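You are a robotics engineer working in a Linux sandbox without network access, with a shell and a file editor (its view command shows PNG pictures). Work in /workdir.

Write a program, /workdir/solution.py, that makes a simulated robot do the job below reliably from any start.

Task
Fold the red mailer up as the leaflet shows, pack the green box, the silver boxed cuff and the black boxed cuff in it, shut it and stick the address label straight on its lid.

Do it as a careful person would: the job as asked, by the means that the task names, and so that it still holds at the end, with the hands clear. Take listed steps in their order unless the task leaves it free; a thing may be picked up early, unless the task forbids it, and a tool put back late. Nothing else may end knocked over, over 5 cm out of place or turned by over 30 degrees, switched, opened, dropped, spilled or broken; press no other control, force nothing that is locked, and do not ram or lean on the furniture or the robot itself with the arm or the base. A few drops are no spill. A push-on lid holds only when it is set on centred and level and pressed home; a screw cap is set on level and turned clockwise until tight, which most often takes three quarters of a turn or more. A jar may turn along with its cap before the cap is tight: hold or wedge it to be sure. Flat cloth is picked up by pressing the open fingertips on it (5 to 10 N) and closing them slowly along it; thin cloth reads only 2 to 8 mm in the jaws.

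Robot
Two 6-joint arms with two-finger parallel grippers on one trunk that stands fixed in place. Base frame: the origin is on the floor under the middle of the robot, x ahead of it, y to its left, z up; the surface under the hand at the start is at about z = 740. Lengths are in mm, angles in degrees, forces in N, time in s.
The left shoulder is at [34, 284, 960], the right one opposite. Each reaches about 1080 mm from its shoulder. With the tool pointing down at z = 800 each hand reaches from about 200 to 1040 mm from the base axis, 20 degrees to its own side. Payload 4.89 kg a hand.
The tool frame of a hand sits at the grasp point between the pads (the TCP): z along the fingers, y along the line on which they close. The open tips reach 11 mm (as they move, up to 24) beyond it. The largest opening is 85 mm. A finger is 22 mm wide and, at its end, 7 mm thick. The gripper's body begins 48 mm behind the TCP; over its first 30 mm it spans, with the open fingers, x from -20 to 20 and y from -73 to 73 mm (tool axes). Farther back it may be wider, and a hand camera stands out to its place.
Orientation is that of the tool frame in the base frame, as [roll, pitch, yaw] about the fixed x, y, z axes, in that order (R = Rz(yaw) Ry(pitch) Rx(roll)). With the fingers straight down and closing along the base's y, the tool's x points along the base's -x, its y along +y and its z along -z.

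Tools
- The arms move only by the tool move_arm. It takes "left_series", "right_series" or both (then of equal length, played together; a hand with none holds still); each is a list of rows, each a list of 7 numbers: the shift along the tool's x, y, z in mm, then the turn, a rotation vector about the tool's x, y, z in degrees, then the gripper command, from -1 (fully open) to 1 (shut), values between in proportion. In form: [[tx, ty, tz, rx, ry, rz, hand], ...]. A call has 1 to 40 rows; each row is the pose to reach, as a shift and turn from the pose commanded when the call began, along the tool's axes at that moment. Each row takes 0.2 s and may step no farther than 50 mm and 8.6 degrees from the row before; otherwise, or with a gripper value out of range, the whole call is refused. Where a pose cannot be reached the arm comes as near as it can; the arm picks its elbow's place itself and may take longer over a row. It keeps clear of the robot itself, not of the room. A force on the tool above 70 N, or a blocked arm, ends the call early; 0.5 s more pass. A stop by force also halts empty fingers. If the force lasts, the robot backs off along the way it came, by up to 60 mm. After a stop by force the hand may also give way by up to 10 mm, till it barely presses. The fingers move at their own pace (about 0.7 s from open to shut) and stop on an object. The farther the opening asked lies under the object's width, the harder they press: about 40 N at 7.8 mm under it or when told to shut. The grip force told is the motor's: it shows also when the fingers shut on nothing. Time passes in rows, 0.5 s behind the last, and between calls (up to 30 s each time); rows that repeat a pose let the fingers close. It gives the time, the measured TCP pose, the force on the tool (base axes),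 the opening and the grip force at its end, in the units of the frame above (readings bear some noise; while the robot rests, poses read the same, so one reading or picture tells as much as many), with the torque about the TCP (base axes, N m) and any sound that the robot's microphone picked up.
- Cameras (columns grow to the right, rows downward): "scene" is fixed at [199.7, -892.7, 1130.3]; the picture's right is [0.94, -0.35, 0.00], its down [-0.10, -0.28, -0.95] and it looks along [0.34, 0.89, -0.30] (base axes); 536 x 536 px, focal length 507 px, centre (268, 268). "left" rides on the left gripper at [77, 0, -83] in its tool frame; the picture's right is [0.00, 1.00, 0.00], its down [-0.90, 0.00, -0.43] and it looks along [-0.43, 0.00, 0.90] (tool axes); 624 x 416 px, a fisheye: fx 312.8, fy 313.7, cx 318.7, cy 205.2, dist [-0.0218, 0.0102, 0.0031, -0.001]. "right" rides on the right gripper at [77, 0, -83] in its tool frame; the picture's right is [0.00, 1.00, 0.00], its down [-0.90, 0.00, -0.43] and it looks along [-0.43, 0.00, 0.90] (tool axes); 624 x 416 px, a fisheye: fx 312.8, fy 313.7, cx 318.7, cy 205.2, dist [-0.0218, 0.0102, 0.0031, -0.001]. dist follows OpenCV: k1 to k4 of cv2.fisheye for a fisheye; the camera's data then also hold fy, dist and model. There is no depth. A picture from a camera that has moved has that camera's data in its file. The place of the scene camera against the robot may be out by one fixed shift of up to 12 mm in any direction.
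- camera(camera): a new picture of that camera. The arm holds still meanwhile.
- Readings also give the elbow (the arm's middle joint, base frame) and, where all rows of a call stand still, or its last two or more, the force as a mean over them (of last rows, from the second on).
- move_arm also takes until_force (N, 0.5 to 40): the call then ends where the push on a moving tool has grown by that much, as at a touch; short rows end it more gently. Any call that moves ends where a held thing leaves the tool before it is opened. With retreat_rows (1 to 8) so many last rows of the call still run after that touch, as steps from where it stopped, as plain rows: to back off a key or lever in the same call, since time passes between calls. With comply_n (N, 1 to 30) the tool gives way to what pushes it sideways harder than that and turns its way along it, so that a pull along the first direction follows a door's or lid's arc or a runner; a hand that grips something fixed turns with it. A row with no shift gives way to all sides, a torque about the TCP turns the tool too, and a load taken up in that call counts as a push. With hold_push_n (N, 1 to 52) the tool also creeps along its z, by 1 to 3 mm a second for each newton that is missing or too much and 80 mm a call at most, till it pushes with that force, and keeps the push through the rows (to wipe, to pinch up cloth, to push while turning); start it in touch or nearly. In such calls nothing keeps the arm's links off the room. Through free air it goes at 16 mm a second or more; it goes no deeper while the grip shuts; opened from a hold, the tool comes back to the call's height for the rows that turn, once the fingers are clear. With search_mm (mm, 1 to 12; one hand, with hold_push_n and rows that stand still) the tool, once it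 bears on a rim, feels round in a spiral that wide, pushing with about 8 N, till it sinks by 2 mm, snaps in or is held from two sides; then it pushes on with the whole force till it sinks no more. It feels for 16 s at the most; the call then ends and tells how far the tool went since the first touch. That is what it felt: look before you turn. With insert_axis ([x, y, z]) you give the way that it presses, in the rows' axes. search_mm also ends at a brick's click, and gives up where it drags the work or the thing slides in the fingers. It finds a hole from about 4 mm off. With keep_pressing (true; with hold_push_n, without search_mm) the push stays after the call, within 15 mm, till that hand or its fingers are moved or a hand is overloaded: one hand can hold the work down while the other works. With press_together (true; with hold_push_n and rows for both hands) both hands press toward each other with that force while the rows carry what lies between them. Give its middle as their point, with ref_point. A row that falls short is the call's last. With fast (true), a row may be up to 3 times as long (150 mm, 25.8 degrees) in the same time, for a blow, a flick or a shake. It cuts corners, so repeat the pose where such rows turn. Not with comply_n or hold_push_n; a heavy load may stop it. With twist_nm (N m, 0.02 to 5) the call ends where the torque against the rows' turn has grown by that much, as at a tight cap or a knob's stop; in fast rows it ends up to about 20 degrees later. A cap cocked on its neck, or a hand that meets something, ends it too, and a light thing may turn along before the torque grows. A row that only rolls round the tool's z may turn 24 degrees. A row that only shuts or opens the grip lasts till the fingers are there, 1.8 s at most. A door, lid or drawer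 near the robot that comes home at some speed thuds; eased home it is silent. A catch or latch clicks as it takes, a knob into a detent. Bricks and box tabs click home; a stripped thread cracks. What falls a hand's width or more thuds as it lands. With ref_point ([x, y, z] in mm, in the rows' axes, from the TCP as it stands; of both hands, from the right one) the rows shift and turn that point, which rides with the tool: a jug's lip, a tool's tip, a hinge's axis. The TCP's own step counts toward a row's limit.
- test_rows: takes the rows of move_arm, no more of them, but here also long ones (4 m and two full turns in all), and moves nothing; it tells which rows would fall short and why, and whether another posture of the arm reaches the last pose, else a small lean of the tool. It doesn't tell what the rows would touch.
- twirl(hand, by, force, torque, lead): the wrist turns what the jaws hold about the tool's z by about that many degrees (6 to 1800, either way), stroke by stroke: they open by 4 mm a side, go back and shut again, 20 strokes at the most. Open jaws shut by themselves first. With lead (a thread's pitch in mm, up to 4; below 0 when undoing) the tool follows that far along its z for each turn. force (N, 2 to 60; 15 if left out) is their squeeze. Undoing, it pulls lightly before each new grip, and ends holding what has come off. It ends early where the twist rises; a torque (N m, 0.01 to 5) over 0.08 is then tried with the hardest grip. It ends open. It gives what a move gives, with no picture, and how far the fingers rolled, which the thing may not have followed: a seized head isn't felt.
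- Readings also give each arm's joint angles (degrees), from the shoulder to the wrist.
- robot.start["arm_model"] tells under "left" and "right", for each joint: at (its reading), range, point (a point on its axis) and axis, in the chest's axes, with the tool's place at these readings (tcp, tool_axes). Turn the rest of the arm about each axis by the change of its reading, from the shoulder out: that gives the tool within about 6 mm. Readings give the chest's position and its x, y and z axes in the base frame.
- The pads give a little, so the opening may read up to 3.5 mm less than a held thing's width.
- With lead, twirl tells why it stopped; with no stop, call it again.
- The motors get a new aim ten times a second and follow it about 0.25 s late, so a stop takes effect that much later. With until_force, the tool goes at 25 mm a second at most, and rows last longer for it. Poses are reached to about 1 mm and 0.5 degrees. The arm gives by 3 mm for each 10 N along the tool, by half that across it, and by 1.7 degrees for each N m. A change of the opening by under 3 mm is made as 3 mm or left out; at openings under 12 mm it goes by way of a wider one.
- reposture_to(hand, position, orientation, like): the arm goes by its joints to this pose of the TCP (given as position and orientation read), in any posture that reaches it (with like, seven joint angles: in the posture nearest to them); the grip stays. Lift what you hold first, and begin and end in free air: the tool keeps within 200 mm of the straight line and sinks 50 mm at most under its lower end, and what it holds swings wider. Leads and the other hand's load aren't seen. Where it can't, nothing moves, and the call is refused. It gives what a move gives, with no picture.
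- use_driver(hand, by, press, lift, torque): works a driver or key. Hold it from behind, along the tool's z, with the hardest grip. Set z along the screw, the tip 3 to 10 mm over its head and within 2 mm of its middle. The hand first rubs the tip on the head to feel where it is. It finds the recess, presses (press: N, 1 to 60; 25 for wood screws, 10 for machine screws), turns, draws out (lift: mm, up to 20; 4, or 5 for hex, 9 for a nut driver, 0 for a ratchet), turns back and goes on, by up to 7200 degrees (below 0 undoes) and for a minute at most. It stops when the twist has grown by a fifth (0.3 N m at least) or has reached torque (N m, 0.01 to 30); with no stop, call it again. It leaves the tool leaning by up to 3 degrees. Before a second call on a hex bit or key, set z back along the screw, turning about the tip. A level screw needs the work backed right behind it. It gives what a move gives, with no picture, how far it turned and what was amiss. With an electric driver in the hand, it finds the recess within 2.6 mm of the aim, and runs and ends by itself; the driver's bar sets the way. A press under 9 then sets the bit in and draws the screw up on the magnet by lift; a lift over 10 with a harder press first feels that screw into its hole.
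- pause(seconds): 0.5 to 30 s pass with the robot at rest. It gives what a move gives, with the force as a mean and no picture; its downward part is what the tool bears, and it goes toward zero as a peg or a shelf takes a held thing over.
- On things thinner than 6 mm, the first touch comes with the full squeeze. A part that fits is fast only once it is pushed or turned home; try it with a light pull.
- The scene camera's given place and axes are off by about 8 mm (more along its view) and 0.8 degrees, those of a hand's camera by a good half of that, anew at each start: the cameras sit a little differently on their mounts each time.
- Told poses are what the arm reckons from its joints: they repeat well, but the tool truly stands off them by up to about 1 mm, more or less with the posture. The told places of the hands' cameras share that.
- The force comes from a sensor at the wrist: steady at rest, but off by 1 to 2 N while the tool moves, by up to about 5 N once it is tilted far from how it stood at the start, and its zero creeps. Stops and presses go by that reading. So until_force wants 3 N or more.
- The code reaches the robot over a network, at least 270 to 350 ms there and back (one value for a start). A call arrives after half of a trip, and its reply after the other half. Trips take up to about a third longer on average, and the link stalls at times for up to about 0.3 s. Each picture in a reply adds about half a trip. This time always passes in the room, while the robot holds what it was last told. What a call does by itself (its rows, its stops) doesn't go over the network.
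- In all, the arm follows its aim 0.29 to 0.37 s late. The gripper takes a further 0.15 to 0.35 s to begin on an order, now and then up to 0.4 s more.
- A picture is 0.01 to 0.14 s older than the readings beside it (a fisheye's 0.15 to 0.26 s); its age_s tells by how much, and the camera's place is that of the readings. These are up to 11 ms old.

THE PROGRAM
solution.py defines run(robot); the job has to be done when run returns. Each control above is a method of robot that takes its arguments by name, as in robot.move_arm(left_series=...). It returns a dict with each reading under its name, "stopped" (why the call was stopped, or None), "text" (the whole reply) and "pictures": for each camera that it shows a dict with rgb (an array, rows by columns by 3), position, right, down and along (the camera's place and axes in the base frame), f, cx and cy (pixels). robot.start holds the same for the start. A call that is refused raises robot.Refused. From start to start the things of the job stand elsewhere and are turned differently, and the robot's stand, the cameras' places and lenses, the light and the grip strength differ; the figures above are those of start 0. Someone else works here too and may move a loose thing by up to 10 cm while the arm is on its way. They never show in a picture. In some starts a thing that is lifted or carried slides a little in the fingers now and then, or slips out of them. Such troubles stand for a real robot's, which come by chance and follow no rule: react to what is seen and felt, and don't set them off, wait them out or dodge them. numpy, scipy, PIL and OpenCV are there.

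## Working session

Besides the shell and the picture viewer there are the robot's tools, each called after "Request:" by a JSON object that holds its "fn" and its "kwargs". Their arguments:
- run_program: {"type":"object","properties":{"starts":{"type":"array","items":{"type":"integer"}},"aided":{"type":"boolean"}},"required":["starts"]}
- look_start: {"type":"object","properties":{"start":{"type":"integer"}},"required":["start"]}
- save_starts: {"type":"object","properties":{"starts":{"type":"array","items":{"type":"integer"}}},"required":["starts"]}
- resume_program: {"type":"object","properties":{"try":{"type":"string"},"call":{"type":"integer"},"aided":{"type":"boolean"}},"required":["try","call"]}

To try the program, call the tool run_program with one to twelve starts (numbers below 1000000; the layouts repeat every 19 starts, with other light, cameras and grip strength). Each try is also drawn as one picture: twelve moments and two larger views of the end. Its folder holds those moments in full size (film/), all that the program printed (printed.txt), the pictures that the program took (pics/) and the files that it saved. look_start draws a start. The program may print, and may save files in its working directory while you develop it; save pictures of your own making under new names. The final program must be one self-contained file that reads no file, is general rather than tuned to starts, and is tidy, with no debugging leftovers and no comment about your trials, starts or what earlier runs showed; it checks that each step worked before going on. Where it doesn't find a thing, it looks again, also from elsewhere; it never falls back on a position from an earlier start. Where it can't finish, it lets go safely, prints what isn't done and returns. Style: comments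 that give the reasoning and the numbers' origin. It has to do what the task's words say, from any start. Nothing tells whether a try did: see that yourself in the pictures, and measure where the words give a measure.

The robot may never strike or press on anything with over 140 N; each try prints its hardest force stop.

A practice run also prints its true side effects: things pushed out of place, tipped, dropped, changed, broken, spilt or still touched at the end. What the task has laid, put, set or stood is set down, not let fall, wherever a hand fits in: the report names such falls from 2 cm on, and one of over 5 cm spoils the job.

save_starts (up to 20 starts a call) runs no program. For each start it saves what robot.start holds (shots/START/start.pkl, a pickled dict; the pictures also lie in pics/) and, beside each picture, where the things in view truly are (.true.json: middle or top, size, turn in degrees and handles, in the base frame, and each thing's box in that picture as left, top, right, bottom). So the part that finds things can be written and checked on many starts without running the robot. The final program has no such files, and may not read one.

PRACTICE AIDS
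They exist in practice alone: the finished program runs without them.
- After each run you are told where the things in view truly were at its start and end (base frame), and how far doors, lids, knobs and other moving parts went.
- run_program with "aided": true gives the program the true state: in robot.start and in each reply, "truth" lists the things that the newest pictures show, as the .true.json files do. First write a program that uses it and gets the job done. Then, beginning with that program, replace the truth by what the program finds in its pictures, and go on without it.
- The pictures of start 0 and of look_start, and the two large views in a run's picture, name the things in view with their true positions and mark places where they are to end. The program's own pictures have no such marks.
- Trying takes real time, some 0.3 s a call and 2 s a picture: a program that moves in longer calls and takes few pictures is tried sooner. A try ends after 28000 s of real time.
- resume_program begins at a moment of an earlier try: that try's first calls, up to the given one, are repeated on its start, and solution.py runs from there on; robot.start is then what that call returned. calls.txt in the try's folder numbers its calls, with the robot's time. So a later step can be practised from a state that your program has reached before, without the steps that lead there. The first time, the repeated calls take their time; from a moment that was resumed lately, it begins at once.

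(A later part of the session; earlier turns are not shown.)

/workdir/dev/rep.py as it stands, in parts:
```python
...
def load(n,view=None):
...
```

Request:
{"fn": "run_program", "kwargs": {"starts": [1,2,9,12,16], "aided": true}}

```text
start 1: the program ran to its end; ended at 229 s after 133 calls; force stops 0; side effects: po mailer is still touched; picture: runs/063_start1/film.png
truly, at the start (base frame, mm): red mailer middle [424.0, 39.0, 741.0], turned -77.0 degrees; green box middle [359.0, 463.0, 751.0], turned -70.0 degrees; red mailer inside top [428.0, 40.0, 743.0], turned -77.0 degrees; boxed cuff middle [636.0, -336.0, 774.0], turned 158.0 degrees; boxed cuff middle [782.0, -178.0, 774.0], turned 49.0 degrees; address label middle [703.0, 359.0, 815.0], turned -117.0 degrees; red mailer right back ear middle [558.0, -73.0, 741.0], turned to 0.0 degrees (shut 90.0, open 0.0); red mailer right lid wing middle [659.0, -41.0, 741.0], turned to 0.0 degrees (shut 90.0, open 0.0); red mailer right inner wall middle [478.0, -192.0, 741.0], turned to 0.0 degrees (shut 90.0, open 0.0); red mailer left lid wing middle [599.0, 216.0, 741.0], turned to 0.0 degrees (shut 90.0, open 0.0); red mailer left back ear middle [494.0, 200.0, 741.0], turned to 0.0 degrees (shut 90.0, open 0.0); red mailer right wall top middle [469.0, -151.0, 741.0], turned to 0.0 degrees (shut 90.0, open 0.0); label feeder middle [732.0, 344.0, 777.0], turned -117.0 degrees; red mailer right outer wall middle [459.0, -110.0, 741.0], turned to -0.0 degrees (shut 90.0, open 0.0); red mailer left inner wall middle [370.0, 271.0, 741.0], turned to 0.0 degrees (shut 90.0, open 0.0); red mailer left wall top middle [380.0, 230.0, 741.0], turned to 0.0 degrees (shut 90.0, open 0.0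)
truly, at the end (base frame, mm): red mailer middle [514.0, -159.0, 741.0], turned -98.0 degrees; green box middle [359.0, 463.0, 751.0], turned -70.0 degrees; red mailer inside top [518.0, -160.0, 743.0], turned -98.0 degrees; boxed cuff middle [540.0, -630.0, 774.0], turned 0.0 degrees; address label middle [703.0, 359.0, 815.0], turned -117.0 degrees; red mailer front wall middle [449.0, -150.0, 781.0], turned to 91.0 degrees (shut 90.0, open 0.0); red mailer back wall middle [585.0, -169.0, 781.0], turned to 82.8 degrees (shut 90.0, open 0.0); red mailer right outer wall middle [493.0, -311.0, 742.0], turned to 0.0 degrees (shut 90.0, open 0.0); red mailer right front ear middle [411.0, -279.0, 780.0], turned to -41.1 degrees (shut 90.0, open 0.0); red mailer left back ear middle [622.0, -40.0, 777.0], turned to -40.8 degrees (shut 90.0, open 0.0); red mailer right back ear middle [586.0, -303.0, 777.0], turned to -41.4 degrees (shut 90.0, open 0.0); red mailer left lid wing middle [644.0, -44.0, 873.0], turned to 0.0 degrees (shut 90.0, open 0.0); red mailer right wall top middle [487.0, -353.0, 742.0], turned to -0.0 degrees (shut 90.0, open 0.0); red mailer lid middle [626.0, -175.0, 873.0], turned to -27.4 degrees (shut 90.0, open 0.0); red mailer right lid wing middle [608.0, -305.0, 874.0], turned to 0.1 degrees (shut 90.0, open 0.0); red mailer right inner wall middle [482.0, -395.0, 742.0], turned to 0.0 degrees (shut 90.0, open 0.0)
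truly, parts that move: red mailer right back ear turns from 90 (shut) to 0 (open) degrees: 0 at the start, -78.8 to 0 on the way, -41.4 at the end; red mailer right lid wing turns from 90 (shut) to 0 (open) degrees: 0 at the start, -12.9 to 79.1 on the way, 0.1 at the end; red mailer right inner wall turns from 90 (shut) to 0 (open) degrees: 0 at the start, 0 to 0 on the way, 0 at the end; red mailer left lid wing turns from 90 (shut) to 0 (open) degrees: 0 at the start, 0 to 0 on the way, 0 at the end; red mailer left back ear turns from 90 (shut) to 0 (open) degrees: 0 at the start, -41.6 to 0 on the way, -40.8 at the end; red mailer right wall top turns from 90 (shut) to 0 (open) degrees: 0 at the start, 0 to 0 on the way, -0 at the end; red mailer right outer wall turns from 90 (shut) to 0 (open) degrees: -0 at the start, -0 to 0.4 on the way, 0 at the end; red mailer left inner wall turns from 90 (shut) to 0 (open) degrees: 0 at the start, 0 to 0 on the way, 0 at the end
Back wall 138.5 | ([512.0, -159.0, 741.0], -97.0, 0) bw=83 l=-27 rbe=-42 | F [-0.2 -0.4  0.1] [-1.8  1.5  0. ]
Front wall 208.1 | ([514.0, -159.0, 741.0], -98.0, 0) bw=83 fw=91 lbe=-41 lfe=-41 l=-27 rbe=-41 rfe=-41 | F [-0.5 -1.1 -1.5] [-4.  -1.1 33.9]
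RuntimeError('left fell short by [53.  67.3 19.9]') ['all:315', 'ears:196', 'ear:185', 'run:110']
Fail 226.9 | ([514.0, -159.0, 741.0], -98.0, 0) bw=83 fw=91 lbe=-41 l=-27 rbe=-41 rfe=-41 | F [ 0.6 -0.4 -0.6] [-6.7 -0.2 29.9]

start 2: the program ran to its end; ended at 607 s after 376 calls; force stops 0; side effects: po mailer flap is still touched; picture: runs/063_start2/film.png
truly, at the start (base frame, mm): red mailer middle [436.0, -102.0, 741.0], turned -70.0 degrees; green box middle [417.0, 234.0, 751.0], turned 124.0 degrees; red mailer inside top [440.0, -100.0, 743.0], turned -70.0 degrees; boxed cuff middle [640.0, -328.0, 774.0], turned 163.0 degrees; boxed cuff middle [443.0, -432.0, 774.0], turned 160.0 degrees; address label middle [572.0, 269.0, 815.0], turned -91.0 degrees; label feeder middle [605.0, 269.0, 777.0], turned -91.0 degrees; red mailer left lid wing middle [589.0, 95.0, 741.0], turned to 0.0 degrees (shut 90.0, open 0.0); red mailer left back ear middle [486.0, 66.0, 741.0], turned to 0.0 degrees (shut 90.0, open 0.0); red mailer right inner wall middle [518.0, -325.0, 741.0], turned to 0.0 degrees (shut 90.0, open 0.0); red mailer left wall top middle [369.0, 82.0, 741.0], turned to 0.0 degrees (shut 90.0, open 0.0); red mailer left inner wall middle [354.0, 122.0, 741.0], turned to 0.0 degrees (shut 90.0, open 0.0); red mailer left outer wall middle [384.0, 42.0, 741.0], turned to -0.0 degrees (shut 90.0, open 0.0); red mailer right wall top middle [504.0, -286.0, 741.0], turned to 0.0 degrees (shut 90.0, open 0.0); red mailer right back ear middle [583.0, -197.0, 741.0], turned to 0.0 degrees (shut 90.0, open 0.0); red mailer lid middle [634.0, -29.0, 741.0], turned to -0.0 degrees (shut 90.0, open 0.0)
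truly, at the end (base frame, mm): red mailer middle [368.0, 157.0, 741.0], turned -171.0 degrees; green box middle [369.0, 120.0, 754.0], turned 99.0 degrees; red mailer inside top [369.0, 153.0, 743.0], turned -171.0 degrees; boxed cuff middle [384.0, -138.0, 774.0], turned 167.0 degrees; boxed cuff middle [419.0, 145.0, 777.0], turned 99.0 degrees; address label middle [572.0, 269.0, 815.0], turned -91.0 degrees; red mailer tuck flap middle [380.0, 79.0, 985.0], turned to 6.5 degrees (shut 90.0, open 0.0); red mailer lid middle [379.0, 85.0, 885.0], turned to -7.2 degrees (shut 90.0, open 0.0); red mailer left lid wing middle [510.0, 105.0, 885.0], turned to 0.0 degrees (shut 90.0, open 0.0); red mailer right lid wing middle [248.0, 71.0, 886.0], turned to 9.5 degrees (shut 90.0, open 0.0); red mailer back wall middle [378.0, 92.0, 781.0], turned to 91.0 degrees (shut 90.0, open 0.0); red mailer right wall top middle [259.0, 140.0, 820.0], turned to 93.3 degrees (shut 90.0, open 0.0); red mailer left wall top middle [477.0, 173.0, 820.0], turned to 92.9 degrees (shut 90.0, open 0.0); red mailer right inner wall middle [263.0, 141.0, 781.0], turned to 86.1 degrees (shut 90.0, open 0.0); red mailer left outer wall middle [481.0, 174.0, 781.0], turned to 89.7 degrees (shut 90.0, open 0.0); red mailer right outer wall middle [256.0, 140.0, 781.0], turned to 89.7 degrees (shut 90.0, open 0.0)
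truly, parts that move: red mailer left lid wing turns from 90 (shut) to 0 (open) degrees: 0 at the start, 0 to 0 on the way, 0 at the end; red mailer left back ear turns from 90 (shut) to 0 (open) degrees: 0 at the start, -41.2 to 165.3 on the way, 89.6 at the end; red mailer right inner wall turns from 90 (shut) to 0 (open) degrees: 0 at the start, 0 to 106.1 on the way, 86.1 at the end; red mailer left wall top turns from 90 (shut) to 0 (open) degrees: 0 at the start, -0.1 to 98.6 on the way, 92.9 at the end; red mailer left inner wall turns from 90 (shut) to 0 (open) degrees: 0 at the start, -0.1 to 108.7 on the way, 86.6 at the end; red mailer left outer wall turns from 90 (shut) to 0 (open) degrees: -0 at the start, -0 to 90.3 on the way, 89.7 at the end; red mailer right wall top turns from 90 (shut) to 0 (open) degrees: 0 at the start, 0 to 98.6 on the way, 93.3 at the end; red mailer right back ear turns from 90 (shut) to 0 (open) degrees: 0 at the start, -78.8 to 161 on the way, 89.6 at the end
Back wall 136.9 | ([502.0, -165.0, 742.0], -92.0, 0) bw=83 l=-28 rbe=-41 | F [0.8 0.1 0.1] [ 0.4 -0.6 -1.4]
Front wall 206.7 | ([504.0, -164.0, 741.0], -93.0, 0) bw=83 fw=91 lbe=-40 lfe=-40 l=-28 rbe=-40 rfe=-41 | F [1.1 0.6 3.3] [-2.9 -0.5 34.5]
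Ears 300.8 | ([505.0, -165.0, 741.0], -93.0, 0) bw=72 fw=83 lbe=88 lfe=88 rbe=86 rfe=91 | F [-5.   3.6 28.4] [-0.1 -0.1 -1.7]
True 321.8 | ([506.0, -165.0, 741.0], -92.0, 0) bw=88 fw=92 lbe=88 lfe=88 l=-18 rbe=86 rfe=91 | F [-2.2  3.7 29.5] [0.5 0.4 0. ]
True
Side 399.9 | ([507.0, -166.0, 741.0], -92.0, 0) bw=88 fw=91 lbe=88 lfe=88 rbe=90 rfe=90 riw=86 rlw=1 row=90 rwt=94 | F [-3.5  3.7 29.1] [0.  0.3 0.2]
True
Side 481.0 | ([507.0, -165.0, 741.0], -92.0, 0) bw=89 fw=91 lbe=90 lfe=90 liw=86 low=90 lwt=93 l=-19 riw=86 rlw=1 row=90 rwt=94 | F [ 0.7 -0.4  0.3] [-3.7  0.6 29.2]
Packed 584.4 | ([369.0, 144.0, 741.0], -171.0, 0) bw=91 fw=90 lfe=90 liw=87 low=90 lwt=93 l=-20 rlw=10 rwt=93 tf=11 | F [0.7 0.1 1.5] [-0.1  0.   0.2]
RuntimeError('left fell short by [83.  65.4 97.6]') ['all:317', 'close:280', 'wing:338', 'run:110']
Fail 605.6 | ([368.0, 157.0, 741.0], -171.0, 0) bw=91 low=90 lwt=93 l=-7 riw=86 rlw=10 row=90 rwt=93 tf=6 | F [-1.3  1.2 -2.2] [-1.  -2.9 19.6]

start 9: the program ran to its end; ended at 495 s after 319 calls; force stops 0; side effects: none; picture: runs/063_start9/film.png
truly, at the start (base frame, mm): red mailer middle [384.0, -27.0, 741.0], turned -95.0 degrees; green box middle [304.0, 323.0, 751.0], turned -159.0 degrees; red mailer inside top [388.0, -28.0, 743.0], turned -95.0 degrees; boxed cuff middle [571.0, -386.0, 774.0], turned 15.0 degrees; boxed cuff middle [318.0, -380.0, 774.0], turned -151.0 degrees; address label middle [547.0, 261.0, 815.0], turned -72.0 degrees; label feeder middle [579.0, 270.0, 777.0], turned -72.0 degrees; red mailer left back ear middle [501.0, 103.0, 741.0], turned to 0.0 degrees (shut 90.0, open 0.0); red mailer left lid wing middle [606.0, 85.0, 741.0], turned to 0.0 degrees (shut 90.0, open 0.0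); red mailer left inner wall middle [405.0, 210.0, 741.0], turned to 0.0 degrees (shut 90.0, open 0.0); red mailer left wall top middle [402.0, 168.0, 741.0], turned to 0.0 degrees (shut 90.0, open 0.0); red mailer left outer wall middle [398.0, 125.0, 741.0], turned to -0.0 degrees (shut 90.0, open 0.0); red mailer lid middle [593.0, -47.0, 741.0], turned to -0.0 degrees (shut 90.0, open 0.0); red mailer back wall middle [490.0, -37.0, 741.0], turned to -0.0 degrees (shut 90.0, open 0.0); red mailer right lid wing middle [582.0, -178.0, 741.0], turned to 0.0 degrees (shut 90.0, open 0.0); red mailer tuck flap middle [694.0, -56.0, 741.0], turned to -0.0 degrees (shut 90.0, open 0.0)
truly, at the end (base frame, mm): red mailer middle [503.0, -165.0, 741.0], turned -93.0 degrees; green box middle [304.0, 323.0, 751.0], turned -159.0 degrees; red mailer inside top [507.0, -166.0, 743.0], turned -93.0 degrees; boxed cuff middle [690.0, -630.0, 774.0], turned 0.0 degrees; boxed cuff middle [540.0, -630.0, 774.0], turned -180.0 degrees; address label middle [547.0, 261.0, 815.0], turned -72.0 degrees; red mailer right lid wing middle [584.0, -302.0, 882.0], turned to 0.1 degrees (shut 90.0, open 0.0); red mailer right wall top middle [497.0, -275.0, 820.0], turned to 93.8 degrees (shut 90.0, open 0.0); red mailer right outer wall middle [497.0, -279.0, 781.0], turned to 89.7 degrees (shut 90.0, open 0.0); red mailer right back ear middle [534.0, -277.0, 780.0], turned to 89.6 degrees (shut 90.0, open 0.0); red mailer right inner wall middle [497.0, -272.0, 781.0], turned to 85.7 degrees (shut 90.0, open 0.0); label feeder middle [579.0, 270.0, 777.0], turned -72.0 degrees; red mailer tuck flap middle [624.0, -172.0, 977.0], turned to 1.3 degrees (shut 90.0, open 0.0); red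 mailer lid middle [592.0, -170.0, 882.0], turned to -18.1 degrees (shut 90.0, open 0.0); red mailer back wall middle [570.0, -169.0, 781.0], turned to 89.1 degrees (shut 90.0, open 0.0); red mailer front wall middle [437.0, -162.0, 781.0], turned to 90.1 degrees (shut 90.0, open 0.0)
truly, parts that move: red mailer left back ear turns from 90 (shut) to 0 (open) degrees: 0 at the start, -40.9 to 164.9 on the way, 89.6 at the end; red mailer left lid wing turns from 90 (shut) to 0 (open) degrees: 0 at the start, 0 to 0.1 on the way, 0 at the end; red mailer left inner wall turns from 90 (shut) to 0 (open) degrees: 0 at the start, 0 to 108.6 on the way, 86.1 at the end; red mailer left wall top turns from 90 (shut) to 0 (open) degrees: 0 at the start, 0 to 99.2 on the way, 93.3 at the end; red mailer left outer wall turns from 90 (shut) to 0 (open) degrees: -0 at the start, -0 to 90.3 on the way, 89.7 at the end; red mailer lid turns from 90 (shut) to 0 (open) degrees: -0 at the start, -59 to -0 on the way, -18.1 at the end; red mailer back wall turns from 90 (shut) to 0 (open) degrees: -0 at the start, -0 to 162.1 on the way, 89.1 at the end; red mailer right lid wing turns from 90 (shut) to 0 (open) degrees: 0 at the start, -13.1 to 78.8 on the way, 0.1 at the end
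Back wall 130.8 | ([498.0, -164.0, 742.0], -94.0, 0) bw=82 l=-25 rbe=-35 | F [-0.1 -0.2 -0.4] [-1.7 -1.6 -1.5]
rub again 0.057902520779507256
Front wall 220.9 | ([500.0, -164.0, 741.0], -94.0, 0) bw=82 fw=91 lbe=-36 lfe=-40 l=-26 rbe=-35 rfe=-41 | F [-1.1  0.3  1.1] [-3.8 -2.9 34.5]
Ears 311.2 | ([500.0, -164.0, 741.0], -94.0, 0) bw=71 fw=83 lbe=87 lfe=88 rbe=86 rfe=87 | F [-5.3  4.1 28.5] [-1.1 -1.5 -2.4]
True 331.1 | ([502.0, -165.0, 741.0], -93.0, 0) bw=87 fw=92 lbe=87 lfe=88 l=-17 rbe=86 rfe=87 | F [-2.4  3.2 29.9] [ 0.4  0.8 -0.1]
True
Side 405.0 | ([503.0, -165.0, 741.0], -93.0, 0) bw=88 fw=90 lbe=87 lfe=88 rbe=90 rfe=90 riw=86 row=90 rwt=94 | F [-2.3  2.5 29.9] [ 0.   0.6 -1. ]
True
Side 478.7 | ([503.0, -165.0, 741.0], -93.0, 0) bw=89 fw=90 lbe=90 lfe=90 liw=86 low=90 lwt=93 rfe=90 riw=86 row=90 rwt=94 | F [ 0.   0.3 -1.7] [-5.4 -0.9 28.9]
RuntimeError('left fell short by [ 1.1  0.6 31.7]') ['all:317', 'pack:269', 'pick:249', 'run:110']
Fail 493.0 | ([503.0, -165.0, 741.0], -93.0, 0) bw=89 fw=90 lfe=90 l=-18 rbe=90 riw=86 row=90 rwt=94 tf=1 | F [ 0.   0.  -0.8] [ 0.4  0.5 -0.3]

start 12: the program ran to its end; ended at 121 s after 75 calls; force stops 0; side effects: po mailer is still touched; po mailer right dust is still touched; picture: runs/063_start12/film.png
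truly, at the start (base frame, mm): red mailer middle [475.0, 83.0, 741.0], turned -69.0 degrees; green box middle [483.0, 493.0, 751.0], turned -173.0 degrees; red mailer inside top [478.0, 84.0, 743.0], turned -69.0 degrees; boxed cuff middle [719.0, -143.0, 774.0], turned -84.0 degrees; boxed cuff middle [551.0, -240.0, 774.0], turned 25.0 degrees; address label middle [689.0, 390.0, 815.0], turned -84.0 degrees; label feeder middle [721.0, 394.0, 777.0], turned -84.0 degrees; red mailer left lid wing middle [622.0, 283.0, 741.0], turned to 0.0 degrees (shut 90.0, open 0.0); red mailer left back ear middle [521.0, 251.0, 741.0], turned to 0.0 degrees (shut 90.0, open 0.0); red mailer right outer wall middle [531.0, -60.0, 741.0], turned to -0.0 degrees (shut 90.0, open 0.0); red mailer right wall top middle [546.0, -100.0, 741.0], turned to 0.0 degrees (shut 90.0, open 0.0); red mailer right inner wall middle [562.0, -139.0, 741.0], turned to 0.0 degrees (shut 90.0, open 0.0); red mailer right back ear middle [624.0, -9.0, 741.0], turned to 0.0 degrees (shut 90.0, open 0.0); red mailer right front ear middle [429.0, -86.0, 741.0], turned to -0.0 degrees (shut 90.0, open 0.0); red mailer lid middle [671.0, 160.0, 741.0], turned to -0.0 degrees (shut 90.0, open 0.0); red mailer tuck flap middle [764.0, 197.0, 741.0], turned to -0.0 degrees (shut 90.0, open 0.0)
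truly, at the end (base frame, mm): red mailer middle [473.0, 80.0, 741.0], turned -70.0 degrees; green box middle [483.0, 493.0, 751.0], turned -173.0 degrees; red mailer inside top [477.0, 81.0, 743.0], turned -70.0 degrees; boxed cuff middle [540.0, -631.0, 774.0], turned -1.0 degrees; boxed cuff middle [690.0, -630.0, 774.0], turned 0.0 degrees; address label middle [689.0, 390.0, 815.0], turned -84.0 degrees; red mailer right lid wing middle [545.0, -35.0, 879.0], turned to -0.1 degrees (shut 90.0, open 0.0); red mailer front wall middle [373.0, 44.0, 742.0], turned to 0.2 degrees (shut 90.0, open 0.0); red mailer right back ear middle [569.0, -35.0, 777.0], turned to 0.0 degrees (shut 90.0, open 0.0); red mailer back wall middle [521.0, 97.0, 778.0], turned to 112.9 degrees (shut 90.0, open 0.0); red mailer right outer wall middle [525.0, -65.0, 742.0], turned to 0.0 degrees (shut 90.0, open 0.0); red mailer left front ear middle [327.0, 176.0, 742.0], turned to 0.0 degrees (shut 90.0, open 0.0); red mailer right wall top middle [539.0, -105.0, 742.0], turned to 0.0 degrees (shut 90.0, open 0.0); red mailer lid middle [501.0, 89.0, 879.0], turned to -17.4 degrees (shut 90.0, open 0.0); red mailer left outer wall middle [421.0, 224.0, 742.0], turned to 0.0 degrees (shut 90.0, open 0.0); red mailer left back ear middle [474.0, 229.0, 777.0], turned to 0.0 degrees (shut 90.0, open 0.0)
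truly, parts that move: red mailer left lid wing turns from 90 (shut) to 0 (open) degrees: 0 at the start, 0 to 0 on the way, 0 at the end; red mailer left back ear turns from 90 (shut) to 0 (open) degrees: 0 at the start, 0 to 0 on the way, 0 at the end; red mailer right outer wall turns from 90 (shut) to 0 (open) degrees: -0 at the start, -0 to -0 on the way, 0 at the end; red mailer right wall top turns from 90 (shut) to 0 (open) degrees: 0 at the start, 0 to 0 on the way, 0 at the end; red mailer right inner wall turns from 90 (shut) to 0 (open) degrees: 0 at the start, 0 to 0 on the way, 0 at the end; red mailer right back ear turns from 90 (shut) to 0 (open) degrees: 0 at the start, 0 to 0 on the way, 0 at the end; red mailer right front ear turns from 90 (shut) to 0 (open) degrees: -0 at the start, -0 to -0 on the way, 0 at the end; red mailer lid turns from 90 (shut) to 0 (open) degrees: -0 at the start, -17.4 to -0 on the way, -17.4 at the end
RuntimeError('right fell short by [ -8.3  -7.1 -19.7]') ['all:315', 'back_wall:147', 'run:110']
Fail 118.9 | ([473.0, 80.0, 741.0], -70.0, 0) bw=113 l=-17 | F [-8.4  0.8 29.2] [-4.4  0.  23.7]

start 16: the program ran to its end; ended at 774 s after 480 calls; force stops 0; side effects: po label is still touched; po black was dropped, not set down; boxed cuff was let fall 7 cm into its place; picture: runs/063_start16/film.png
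truly, at the start (base frame, mm): red mailer middle [520.0, 25.0, 741.0], turned -84.0 degrees; green box middle [539.0, 394.0, 751.0], turned -62.0 degrees; red mailer inside top [524.0, 25.0, 743.0], turned -84.0 degrees; boxed cuff middle [827.0, -272.0, 774.0], turned 99.0 degrees; boxed cuff middle [610.0, -350.0, 774.0], turned -69.0 degrees; address label middle [749.0, 339.0, 815.0], turned -126.0 degrees; red mailer right inner wall middle [546.0, -212.0, 741.0], turned to 0.0 degrees (shut 90.0, open 0.0); red mailer right wall top middle [541.0, -170.0, 741.0], turned to 0.0 degrees (shut 90.0, open 0.0); red mailer right outer wall middle [536.0, -127.0, 741.0], turned to -0.0 degrees (shut 90.0, open 0.0); red mailer right back ear middle [639.0, -103.0, 741.0], turned to 0.0 degrees (shut 90.0, open 0.0); label feeder middle [776.0, 319.0, 777.0], turned -126.0 degrees; red mailer right front ear middle [431.0, -126.0, 741.0], turned to -0.0 degrees (shut 90.0, open 0.0); red mailer right lid wing middle [743.0, -83.0, 741.0], turned to 0.0 degrees (shut 90.0, open 0.0); red mailer left lid wing middle [714.0, 179.0, 741.0], turned to 0.0 degrees (shut 90.0, open 0.0); red mailer back wall middle [625.0, 36.0, 741.0], turned to -0.0 degrees (shut 90.0, open 0.0); red mailer left back ear middle [608.0, 176.0, 741.0], turned to 0.0 degrees (shut 90.0, open 0.0)
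truly, at the end (base frame, mm): red mailer middle [535.0, -170.0, 741.0], turned -88.0 degrees; boxed cuff middle [697.0, -608.0, 774.0], turned 18.0 degrees; address label middle [536.0, -194.0, 821.0], turned -88.0 degrees; red mailer lid middle [536.0, -170.0, 818.0], turned to 91.2 degrees (shut 90.0, open 0.0); red mailer back wall middle [601.0, -167.0, 781.0], turned to 90.9 degrees (shut 90.0, open 0.0); red mailer right wall top middle [540.0, -280.0, 820.0], turned to 93.8 degrees (shut 90.0, open 0.0); red mailer right lid wing middle [541.0, -272.0, 788.0], turned to 89.8 degrees (shut 90.0, open 0.0); red mailer right inner wall middle [540.0, -276.0, 781.0], turned to 85.7 degrees (shut 90.0, open 0.0); red mailer right outer wall middle [540.0, -284.0, 781.0], turned to 89.7 degrees (shut 90.0, open 0.0); red mailer tuck flap middle [472.0, -173.0, 780.0], turned to 88.5 degrees (shut 90.0, open 0.0); red mailer front wall middle [469.0, -173.0, 781.0], turned to 89.4 degrees (shut 90.0, open 0.0); red mailer left wall top middle [531.0, -60.0, 820.0], turned to 93.0 degrees (shut 90.0, open 0.0); red mailer left lid wing middle [532.0, -70.0, 788.0], turned to 93.0 degrees (shut 90.0, open 0.0); red mailer left inner wall middle [531.0, -64.0, 781.0], turned to 86.4 degrees (shut 90.0, open 0.0); red mailer left outer wall middle [531.0, -57.0, 781.0], turned to 89.7 degrees (shut 90.0, open 0.0); red mailer left front ear middle [494.0, -62.0, 780.0], turned to 89.6 degrees (shut 90.0, open 0.0)
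truly, parts that move: red mailer right inner wall turns from 90 (shut) to 0 (open) degrees: 0 at the start, 0 to 110.8 on the way, 85.7 at the end; red mailer right wall top turns from 90 (shut) to 0 (open) degrees: 0 at the start, 0 to 98.8 on the way, 93.8 at the end; red mailer right outer wall turns from 90 (shut) to 0 (open) degrees: -0 at the start, -0 to 90.3 on the way, 89.7 at the end; red mailer right back ear turns from 90 (shut) to 0 (open) degrees: 0 at the start, -78.8 to 160.7 on the way, 89.6 at the end; red mailer right front ear turns from 90 (shut) to 0 (open) degrees: -0 at the start, -78.8 to 165.2 on the way, 89.6 at the end; red mailer right lid wing turns from 90 (shut) to 0 (open) degrees: 0 at the start, -13.7 to 169 on the way, 89.8 at the end; red mailer left lid wing turns from 90 (shut) to 0 (open) degrees: 0 at the start, 0 to 169.4 on the way, 93 at the end; red mailer back wall turns from 90 (shut) to 0 (open) degrees: -0 at the start, -0 to 162.5 on the way, 90.9 at the end
Back wall 135.0 | ([545.0, -165.0, 742.0], -90.0, 0) bw=83 l=-32 rbe=-41 rlw=4 | F [-0.1  0.  -0.2] [ 1.3  2.9 -1.7]
Front wall 204.4 | ([547.0, -166.0, 741.0], -90.0, 0) bw=83 fw=91 lbe=-40 lfe=-41 l=-32 rbe=-41 rfe=-41 rlw=4 | F [ 0.6  0.9 -2. ] [-2.2 -3.7 35.5]
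Ears 296.3 | ([547.0, -166.0, 741.0], -90.0, 0) bw=72 fw=82 lbe=87 lfe=88 rbe=85 rfe=87 rlw=4 | F [-5.4  4.1 30.3] [ 1.4  1.6 -1. ]
True 315.2 | ([549.0, -166.0, 741.0], -90.0, 0) bw=88 fw=92 lbe=87 lfe=88 l=-17 rbe=85 rfe=87 | F [-4.2  4.1 29.6] [0.4 0.4 0.6]
True
Side 390.2 | ([549.0, -166.0, 741.0], -90.0, 0) bw=88 fw=90 lbe=87 lfe=88 rbe=90 rfe=90 riw=86 rlw=4 row=90 rwt=94 | F [-4.4  4.1 29.5] [ 0.2  0.2 -0.4]
True
Side 468.6 | ([550.0, -167.0, 741.0], -90.0, 0) bw=89 fw=90 lbe=90 lfe=90 liw=86 low=90 lwt=93 rfe=90 riw=86 row=90 rwt=94 | F [ 0.1 -0.3  0. ] [-3.5 -2.4 29. ]
Packed 568.3 | ([550.0, -166.0, 741.0], -90.0, 0) bw=89 fw=90 lwt=93 l=-18 rfe=90 riw=86 rlw=4 row=90 rwt=94 tf=1 | F [-0.1 -0.4  0.3] [ 0.  -0.4  0.3]
Tuck rest 667.3 | ([552.0, -166.0, 742.0], -90.0, 0) bw=90 fw=90 llw=93 lwt=93 l=-12 rfe=90 riw=86 rlw=90 row=90 rwt=95 tf=55 | F [ 2.   0.9 -1.7] [ 1.3  1.4 21. ]
Closed 703.1 | ([535.0, -170.0, 741.0], -88.0, 0) bw=91 fw=89 liw=86 llw=93 low=90 lwt=93 l=91 riw=86 rlw=90 row=90 rwt=94 tf=89 | F [-0.2 -0.3  0.4] [ 0.4 -0.8  0.6]
RuntimeError('left fell short by [ -2.6  -0.4 -44.1]') ['all:317', 'label:309', 'run:110']
Fail 772.0 | ([535.0, -170.0, 741.0], -88.0, 0) bw=91 fw=89 lfe=90 liw=86 llw=93 low=90 lwt=93 l=91 riw=86 rlw=90 row=90 rwt=94 tf=88 | F [ 0.   0.4 -2.2] [ 0.5 -2.8 10.1]
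```

```bash
cd /workdir/runs && for s in 1 9 12 16; do echo "== $s"; tail -32 063_start$s/log.txt | grep -E "^  t=|fell|short|reach|clear" | tail -6 | cut -c1-400; done; tail -30 063_start1/log.txt | cut -c1-600
```

```text
== 1
  t=217.0 right n=13 err=[0.5 0.1 0.2] F=[ 0.2  0.3 -0.5] gap=0.0/33   
  t=218.7 right n=4 err=[ 0.5  0.6 -0.1] F=[ 0.  -0.1  0. ] gap=0.0/33   
  t=220.5 right n=1 err=[ 0.5  0.3 10.1] F=[0.3 0.4 0.9] gap=0.0/31 ['until_force'] stopped in row 1 (right hand): the force on the tool changed by as muc 
  t=222.6 right n=6 err=[ 0.1  0.3 -0.7] F=[-6.7 -0.1 29.6] gap=0.0/31 ['hold_push_n', 'keep_pressing', 'insert_axis']  
  t=226.9 left n=15 err=[53.  67.3 19.9] F=[ 0.6 -0.4 -0.6] gap=0.0/33   
left hand out of reach, approached as far as the arm can: row 12 (row 12: joint 3 at its end (1 is at the shoulder); short by 7.0 mm and 2.0 degrees)
== 9
  t=486.3 left n=11 err=[ 1.3 -0.3 -0.2] F=[ 0.  -0.3 -1. ] gap=85.1/0   
  t=486.3 right n=11 err=[ 0.7 -0.4 -0.6] F=[ 0.2  0.5 -0.7] gap=85.1/0   
  t=488.5 left n=4 err=[1.4 0.7 0.1] F=[-0.5 -0.4 -0.7] gap=85.1/0   
  t=491.4 left n=8 err=[1.4 0.4 0.8] F=[ 0.  -0.3 -0.9] gap=64.0/0   
  t=493.0 left n=1 err=[ 1.1  0.6 31.7] F=[ 0.   0.  -0.8] gap=64.0/0 ['until_force']  
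left hand out of reach, approached as far as the arm can: row 1 (row 1: the arm would meet the robot's body; short by 32.0 mm and 0.0 degrees)
== 12
  t=104.9 left n=9 err=[-0.1 -0.9 -0.4] F=[-0.2 -0.6 -1.2] gap=0.0/19   
  t=106.7 left n=1 err=[ 0.3 -1.  12.8] F=[-0.2 -0.3 -0.5] gap=0.0/19 ['until_force'] stopped in row 1 (left hand): the force on the tool changed by as much 
  t=108.8 left n=6 err=[-0.1 -0.3 -0.7] F=[-4.   3.8 29.5] gap=0.0/13 ['hold_push_n', 'keep_pressing', 'insert_axis']  
  t=111.6 right n=10 err=[ 1.6 -3.9 -0.3] F=[ 5.1 -4.4  1.8] gap=51.6/2   
  t=113.8 right n=2 err=[-1.6 -1.1 -0.5] F=[-2.6 -0.1  2.2] gap=3.2/18   
  t=118.9 right n=20 err=[ -8.6  -8.5 -15.3] F=[-4.4  0.  23.7] gap=3.2/18   
== 16
  t=763.1 right n=8 err=[ 0.   0.  -0.3] F=[-1.5 -1.3 10.6] gap=0.0/33 ['hold_push_n', 'insert_axis', 'keep_pressing']  
  t=764.2 left n=1 err=[-0.3 -0.2  0.3] F=[-0.3  1.6 -1.6] gap=0.5/36   
  t=765.6 left n=2 err=[-0.3 -0.1 -0.3] F=[ 0.1  0.9 -2.6] gap=16.1/0   
  t=770.2 left n=18 err=[-0.6 -0.1 -0.2] F=[ 0.4  0.8 -2.4] gap=16.1/0   
  t=772.0 left n=3 err=[ -2.6  -0.4 -44.1] F=[ 0.   0.4 -2.2] gap=16.1/0   
left hand out of reach, approached as far as the arm can: row 2 (row 2: the arm would meet the other arm; short by 8.0 mm and 1.0 degrees)
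   resync [-2.3 -0.3 -3.1]
  t=217.0 left n=13 err=[-0.7 -0.5  0.5] F=[-0.1 -0.5 -0.2] gap=0.0/33   
  t=217.0 right n=13 err=[0.5 0.1 0.2] F=[ 0.2  0.3 -0.5] gap=0.0/33   
  t=218.7 right n=4 err=[ 0.5  0.6 -0.1] F=[ 0.  -0.1  0. ] gap=0.0/33   
  t=220.5 right n=1 err=[ 0.5  0.3 10.1] F=[0.3 0.4 0.9] gap=0.0/31 ['until_force'] stopped in row 1 (right hand): the force on the tool changed by as muc 
  t=222.6 right n=6 err=[ 0.1  0.3 -0.7] F=[-6.7 -0.1 29.6] gap=0.0/31 ['hold_push_n', 'keep_pressing', 'insert_axis']  
  t=226.9 left n=15 err=[53.  67.3 19.9] F=[ 0.6 -0.4 -0.6] gap=0.0/33   
time_s: 226.9
left_position: [719.7, 20.7, 798.0]
left_orientation: [-126.3, -10.0, 123.7]
left_force: [0.6, -0.4, -0.6]
left_ft_torque: [0.02, 0.1, -0.05]
left_finger_gap: 0.0
left_finger_force: 32.8
left_joint angles: [11.8, 85.2, 0.0, 2.4, 39.9, 59.8, -53.0]
left_elbow: [473.0, 326.2, 996.0]
left hand out of reach, approached as far as the arm can: row 12 (row 12: joint 3 at its end (1 is at the shoulder); short by 7.0 mm and 2.0 degrees)
right_position: [506.6, -216.2, 767.4]
right_orientation: [180.0, 7.6, -98.1]
right_force: [-6.7, -0.2, 29.9]
right_still pressing with: 30
right_ft_torque: [-0.27, 0.23, -0.06]
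right_finger_gap: 0.0
right_finger_force: 30.6
right_joint angles: [4.8, 23.6, 0.0, 128.2, 153.5, 82.6, -77.0]
right_elbow: [229.0, -399.0, 1348.9]
left joints allow a turn about the tool's z of: [120.0, -220.0]
chest position: [-0.7, 0.1, 960.0]
chest axes: [[1.0, 0.0, 0.0007], [0.0, 1.0, -0.0002], [-0.0007, 0.0002, 1.0]]
Fail 226.9 | ([514.0, -159.0, 741.0], -98.0, 0) bw=83 fw=91 lbe=-41 l=-27 rbe=-41 rfe=-41 | F [ 0.6 -0.4 -0.6] [-6.7 -0.2 29.9]
```

```bash
cd /workdir/runs && awk '/^Side 481/,/^Packed/' 063_start2/log.txt | cut -c1-220
```

```text
Side 481.0 | ([507.0, -165.0, 741.0], -92.0, 0) bw=89 fw=91 lbe=90 lfe=90 liw=86 low=90 lwt=93 l=-19 riw=86 rlw=1 row=90 rwt=94 | F [ 0.7 -0.4  0.3] [-3.7  0.6 29.2]
  t=484.4 right n=4 err=[-2.3 -1.5 -2.4] F=[ 0.   0.3 -0.2] gap=0.0/18   
   resync [-2.3 -1.5 -2.4]
  t=485.8 left n=2 err=[ 0.5 -0.2 -0.7] F=[ 0.5  0.2 -0.1] gap=40.4/0   
  t=489.2 left n=12 err=[-0.6 -1.6 -0.5] F=[ 0.5 -0.3  1.2] gap=85.2/0   
  t=489.2 right n=12 err=[ 1.2 -0.8  0. ] F=[0.1 0.1 0.1] gap=85.2/0   
  t=491.5 left n=4 err=[ 0.1 -1.2 -0.4] F=[0.2 0.1 1.4] gap=85.2/0   
  t=495.5 left n=12 err=[-0.7 -0.6 -0.5] F=[ 0.1 -1.1  2.4] gap=64.8/0   
  t=498.3 left n=1 err=[-0.3 -0.8 -0.9] F=[ 0.7 -0.2  1.5] gap=64.8/0 ['until_force']  
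  t=500.9 left n=2 err=[-0.4 -0.8 -0.8] F=[ 0.7 -0.2  2.8] gap=39.6/13   
   grip 39.6 13.0
  t=502.7 left n=4 err=[-0.3 -0.5 -0.3] F=[ 0.  -0.8  0.4] gap=39.6/13   
  t=505.6 left n=7 err=[ 0.7 -0.8 -0.7] F=[0.6 0.  0.8] gap=39.6/13   
green 505.6 | ([507.0, -166.0, 741.0], -92.0, 0) bw=89 fw=91 lbe=90 lfe=90 liw=86 low=90 lwt=93 l=-19 rlw=1 row=90 rwt=94 tf=1 | F [0.6 0.  0.8] [ 0.3 -0.1 -0.2]
  t=509.0 left n=4 err=[ 0.9 -0.6 -0.7] F=[-0.1 -0.1  0.4] gap=39.6/13   
  t=510.8 left n=4 err=[ 1.1 -1.  -0.9] F=[ 0.8 -0.3  1.1] gap=39.6/13   
  t=512.4 left n=1 err=[ 0.8 -0.8  7. ] F=[0.3 0.  1.7] gap=39.6/13 ['until_force'] stopped in row 1 (left hand): the force on the tool changed by as much 
   put [ 519.8 -167.2  768.7]
  t=514.2 left n=2 err=[ 0.  -0.1  0. ] F=[0.4 0.1 1.9] gap=52.8/0   
  t=516.1 left n=4 err=[-0.1  0.6  0.3] F=[-0.1 -0.9  0.6] gap=52.8/0   
green in 516.1 | ([507.0, -166.0, 741.0], -92.0, 0) bw=89 fw=91 liw=86 lwt=93 l=-19 riw=86 rlw=1 rwt=94 tf=1 | F [-0.1 -0.9  0.6] [0.1 0.5 0.8]
  t=520.5 left n=9 err=[-0.9  0.8 -1.1] F=[ 0.4 -0.9  1. ] gap=52.8/0   
  t=522.7 right n=6 err=[2.1 0.  0.8] F=[0.1 0.1 0.3] gap=85.2/0   
   resync [2.1 0.  0.8]
  t=525.4 right n=6 err=[-0.3  0.1 -0.9] F=[0.3 0.1 0.4] gap=82.4/0   
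  t=528.6 right n=2 err=[ 0.2 -0.2 -0.5] F=[-0.3  0.3  0.7] gap=82.4/0 ['until_force']  
  t=531.2 right n=2 err=[ 0.2 -0.3 -0.4] F=[-0.3  0.4  0.7] gap=58.0/18   
   grip 58.0 17.6
  t=532.8 right n=3 err=[-0.9  0.3 -0.4] F=[ 0.2  0.  -1.1] gap=58.0/18   
  t=535.4 right n=8 err=[-1.1  0.4 -1.6] F=[ 0.3 -0.1 -1.4] gap=58.0/18   
cuff 535.4 | ([507.0, -166.0, 741.0], -92.0, 0) bw=89 fw=91 lwt=93 l=-19 rbe=90 rfe=90 riw=86 rlw=1 row=90 rwt=94 tf=1 | F [ 1.1 -0.5  1. ] [ 0.3 -0.1 -1.4]
  t=539.7 right n=8 err=[-1.   0.8 -2.4] F=[ 0.1 -0.8 -1. ] gap=58.0/18   
   resync [-1.   0.8 -2.4]
  t=541.3 right n=3 err=[ 0.5 -0.7 -0.1] F=[-0.1  0.2 -1.2] gap=58.0/18   
  t=542.9 right n=1 err=[ 0.7 -0.6  7.3] F=[-0.6 -0.2  1.7] gap=58.0/18 ['until_force'] stopped in row 1 (right hand): the force on the tool changed by as muc 
   put [ 520.6 -113.   801.9]
  t=544.7 right n=2 err=[-0.1  0.   0. ] F=[-0.1  0.1  0.7] gap=70.4/0   
  t=546.3 right n=3 err=[-0.6 -0.4  0.5] F=[ 0.1  0.5 -0.2] gap=70.4/0   
cuff in 546.3 | ([507.0, -166.0, 741.0], -92.0, 0) bw=89 fw=91 lbe=90 lfe=90 liw=86 low=90 lwt=93 l=-19 rlw=1 rwt=94 tf=1 | F [-0.2 -0.5  0.8] [ 0.1  0.5 -0.2]
  t=550.7 right n=8 err=[-0.4 -0.5  0.4] F=[0.2 0.1 0. ] gap=70.4/0   
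  t=553.1 right n=7 err=[ 0.  -0.6  0.3] F=[-0.2  0.4  0. ] gap=83.6/0   
  t=558.8 right n=21 err=[-0.3 -0.1  1.1] F=[ 0.7 -0.7  2.4] gap=83.6/0   
  t=562.0 right n=2 err=[-0.4  0.3  0.1] F=[ 0.2 -0.6  0.7] gap=83.6/0 ['until_force']  
  t=564.0 right n=2 err=[ 0.  -0.5  0.2] F=[-0.1  0.2  0.6] gap=58.0/18   
   grip 58.0 17.7
  t=565.7 right n=3 err=[ 0.3 -0.1  0.5] F=[-0.2  0.  -1.4] gap=58.0/18   
  t=567.9 right n=6 err=[-0.1 -0.5  0.2] F=[ 0.1  0.2 -0.8] gap=58.0/18   
cuff 567.9 | ([394.0, -87.0, 741.0], -109.0, 0) low=90 lwt=93 l=-24 rbe=90 riw=86 rlw=1 row=90 rwt=93 tf=8 | F [ 0.6 -0.3  1.6] [ 0.1  0.2 -0.8]
  t=572.2 right n=8 err=[-0.8 -0.6 -0.2] F=[ 0.4 -0.5 -1.1] gap=58.0/18   
  t=573.8 right n=3 err=[ 1.  -1.1  3.7] F=[ 1.  -4.   9.5] gap=58.0/18   
  t=575.1 right n=1 err=[ 0.3 -1.1 17.1] F=[-0.2 -1.3  0.9] gap=58.0/18 ['until_force'] stopped in row 1 (right hand): the force on the tool changed by as muc 
   put [ 387.1 -142.7  811.7]
  t=576.9 right n=2 err=[-0.2  0.3  0.9] F=[-0.2 -0.8  3.1] gap=70.4/0   
  t=578.6 right n=3 err=[-1.3  2.3 -0.3] F=[ 0.  -0.6 -0.2] gap=70.4/0   
   resync [-1.3  2.3 -0.3]
cuff in 578.6 | ([359.0, 36.0, 741.0], -133.0, 0) bw=91 lfe=90 lwt=93 l=-15 rbe=90 riw=86 rlw=1 row=90 rwt=93 tf=12 | F [ 0.3 -0.1  1.1] [ 0.  -0.6 -0.2]
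  t=582.2 right n=5 err=[0.2 0.8 0. ] F=[0.5 0.2 0.3] gap=70.4/0   
  t=584.4 right n=6 err=[0.5 1.  0.3] F=[-0.1  0.   0.2] gap=70.4/0   
Packed 584.4 | ([369.0, 144.0, 741.0], -171.0, 0) bw=91 fw=90 lfe=90 liw=87 low=90 lwt=93 l=-20 rlw=10 rwt=93 tf=11 | F [0.7 0.1 1.5] [-0.1  0.   0.2]
```

```bash
cd /workdir && cat dev/top.py; cat dev/tile.py; python -c "
import json,glob
for s in range(19):
    T={}
    for fn in glob.glob(f'shots/{s}/pics/*.true.json'):
        for t in json.load(open(fn))['things']: T[t['name']]=t
    m=T['red mailer']; print(s,m['centre'],m['yaw']+90,[ (n,T[n]['centre'][:2],T[n]['yaw']) for n in T if 'mailer' not in n and 'cuff' not in n and 'address' not in n])
"
```

```text
import sys; sys.path.insert(0,'dev')
from cam import *
import glob
ims=[]
for s in range(19):
    c=load(f'shots/{s}/pics/000_scene.png')
    im=rectify(c,(0,0,740),(0,-1,0),(-1,0,0),(-650,650),(-1150,-50),4.)[:,:,::-1].copy()
    T={}
    for f in glob.glob(f'shots/{s}/pics/*.true.json'):
        for t in json.load(open(f))['things']:
            T[t['name']+(str(t['centre'][:2]) if 'cuff' in t['name'] else '')]=t
    px=lambda p:np.array([(650-p[1])/4,(1150-p[0])/4])
    for k,t in T.items():
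        if 'size' in t and 'centre' in t:
            a=np.radians(t['yaw']); u=np.array([np.cos(a),np.sin(a)])*t['size'][0]/2; v=np.array([-np.sin(a),np.cos(a)])*t['size'][1]/2
            o=np.array(t['centre'][:2]); cv2.polylines(im,[np.array([px(o+i*u+j*v) for i,j in((1,1),(1,-1),(-1,-1),(-1,1))]).round().astype(np.int32)],True,(0,255,0),1)
    for x in (200,300): cv2.line(im,tuple(px((x,650)).astype(int)),tuple(px((x,-650)).astype(int)),(255,255,0),1)
    cv2.putText(im,str(s),(4,14),0,.5,(0,255,255),2); ims.append(im)
ims.append(ims[0]*0)
cv2.imwrite('tmp/a.png',np.vstack([np.hstack(ims[i*5:i*5+5]) for i in range(4)]))
import sys,cv2,numpy as np
# usage: tile.py out ncols scale files...
out,nc,sc=sys.argv[1],int(sys.argv[2]),float(sys.argv[3])
ims=[]
for f in sys.argv[4:]:
    im=cv2.imread(f); im=cv2.resize(im,None,fx=sc,fy=sc,interpolation=cv2.INTER_CUBIC if sc>1 else cv2.INTER_AREA)
    cv2.putText(im,f.split('/')[-1],(4,14),0,0.45,(0,255,255),1); ims.append(im)
H=max(i.shape[0] for i in ims); W=max(i.shape[1] for i in ims)
nr=(len(ims)+nc-1)//nc; T=np.zeros((nr*H,nc*W,3),np.uint8)
for k,im in enumerate(ims): T[k//nc*H:k//nc*H+im.shape[0],k%nc*W:k%nc*W+im.shape[1]]=im
cv2.imwrite(out,T)
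0 [531.0, -30.0, 741.0] 1.0 [('green box', [397.0, 284.0], -23.0), ('label feeder', [643.0, 298.0], -61.0)]
1 [424.0, 39.0, 741.0] 13.0 [('green box', [359.0, 463.0], -70.0), ('label feeder', [732.0, 344.0], -117.0)]
2 [436.0, -102.0, 741.0] 20.0 [('green box', [417.0, 234.0], 124.0), ('label feeder', [605.0, 269.0], -91.0)]
3 [439.0, 45.0, 741.0] -12.0 [('green box', [515.0, 413.0], -2.0), ('label feeder', [760.0, 341.0], -86.0)]
4 [432.0, 6.0, 741.0] 14.0 [('green box', [434.0, 392.0], -104.0), ('label feeder', [680.0, 390.0], -108.0)]
5 [513.0, 19.0, 741.0] 6.0 [('green box', [587.0, 360.0], -177.0), ('label feeder', [796.0, 299.0], -88.0)]
6 [340.0, 24.0, 741.0] -11.0 [('green box', [358.0, 446.0], -142.0), ('label feeder', [594.0, 362.0], -81.0)]
7 [484.0, 76.0, 741.0] 5.0 [('green box', [442.0, 461.0], -111.0), ('label feeder', [639.0, 406.0], -69.0)]
8 [398.0, 69.0, 741.0] -20.0 [('green box', [373.0, 382.0], 106.0), ('label feeder', [616.0, 352.0], -103.0)]
9 [384.0, -27.0, 741.0] -5.0 [('green box', [304.0, 323.0], -159.0), ('label feeder', [579.0, 270.0], -72.0)]
10 [361.0, 38.0, 741.0] 4.0 [('green box', [432.0, 396.0], 25.0), ('label feeder', [621.0, 343.0], -97.0)]
11 [437.0, -4.0, 741.0] -11.0 [('green box', [396.0, 329.0], 152.0), ('label feeder', [724.0, 270.0], -74.0)]
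12 [475.0, 83.0, 741.0] 21.0 [('green box', [483.0, 493.0], -173.0), ('label feeder', [721.0, 394.0], -84.0)]
13 [465.0, 92.0, 741.0] -9.0 [('green box', [406.0, 416.0], -115.0), ('label feeder', [672.0, 366.0], -109.0)]
14 [434.0, 114.0, 741.0] -11.0 [('green box', [336.0, 371.0], -71.0), ('label feeder', [660.0, 388.0], -79.0)]
15 [425.0, 14.0, 741.0] 10.0 [('green box', [415.0, 380.0], -72.0), ('label feeder', [679.0, 288.0], -69.0)]
16 [520.0, 25.0, 741.0] 6.0 [('green box', [539.0, 394.0], -62.0), ('label feeder', [776.0, 319.0], -126.0)]
17 [439.0, 121.0, 741.0] 16.0 [('green box', [465.0, 478.0], -92.0), ('label feeder', [695.0, 396.0], -80.0)]
18 [345.0, -6.0, 741.0] -11.0 [('green box', [335.0, 355.0], -29.0), ('label feeder', [581.0, 312.0], -88.0)]
```

```bash
cd /workdir && python dev/top.py
```

```text
(no output)
```

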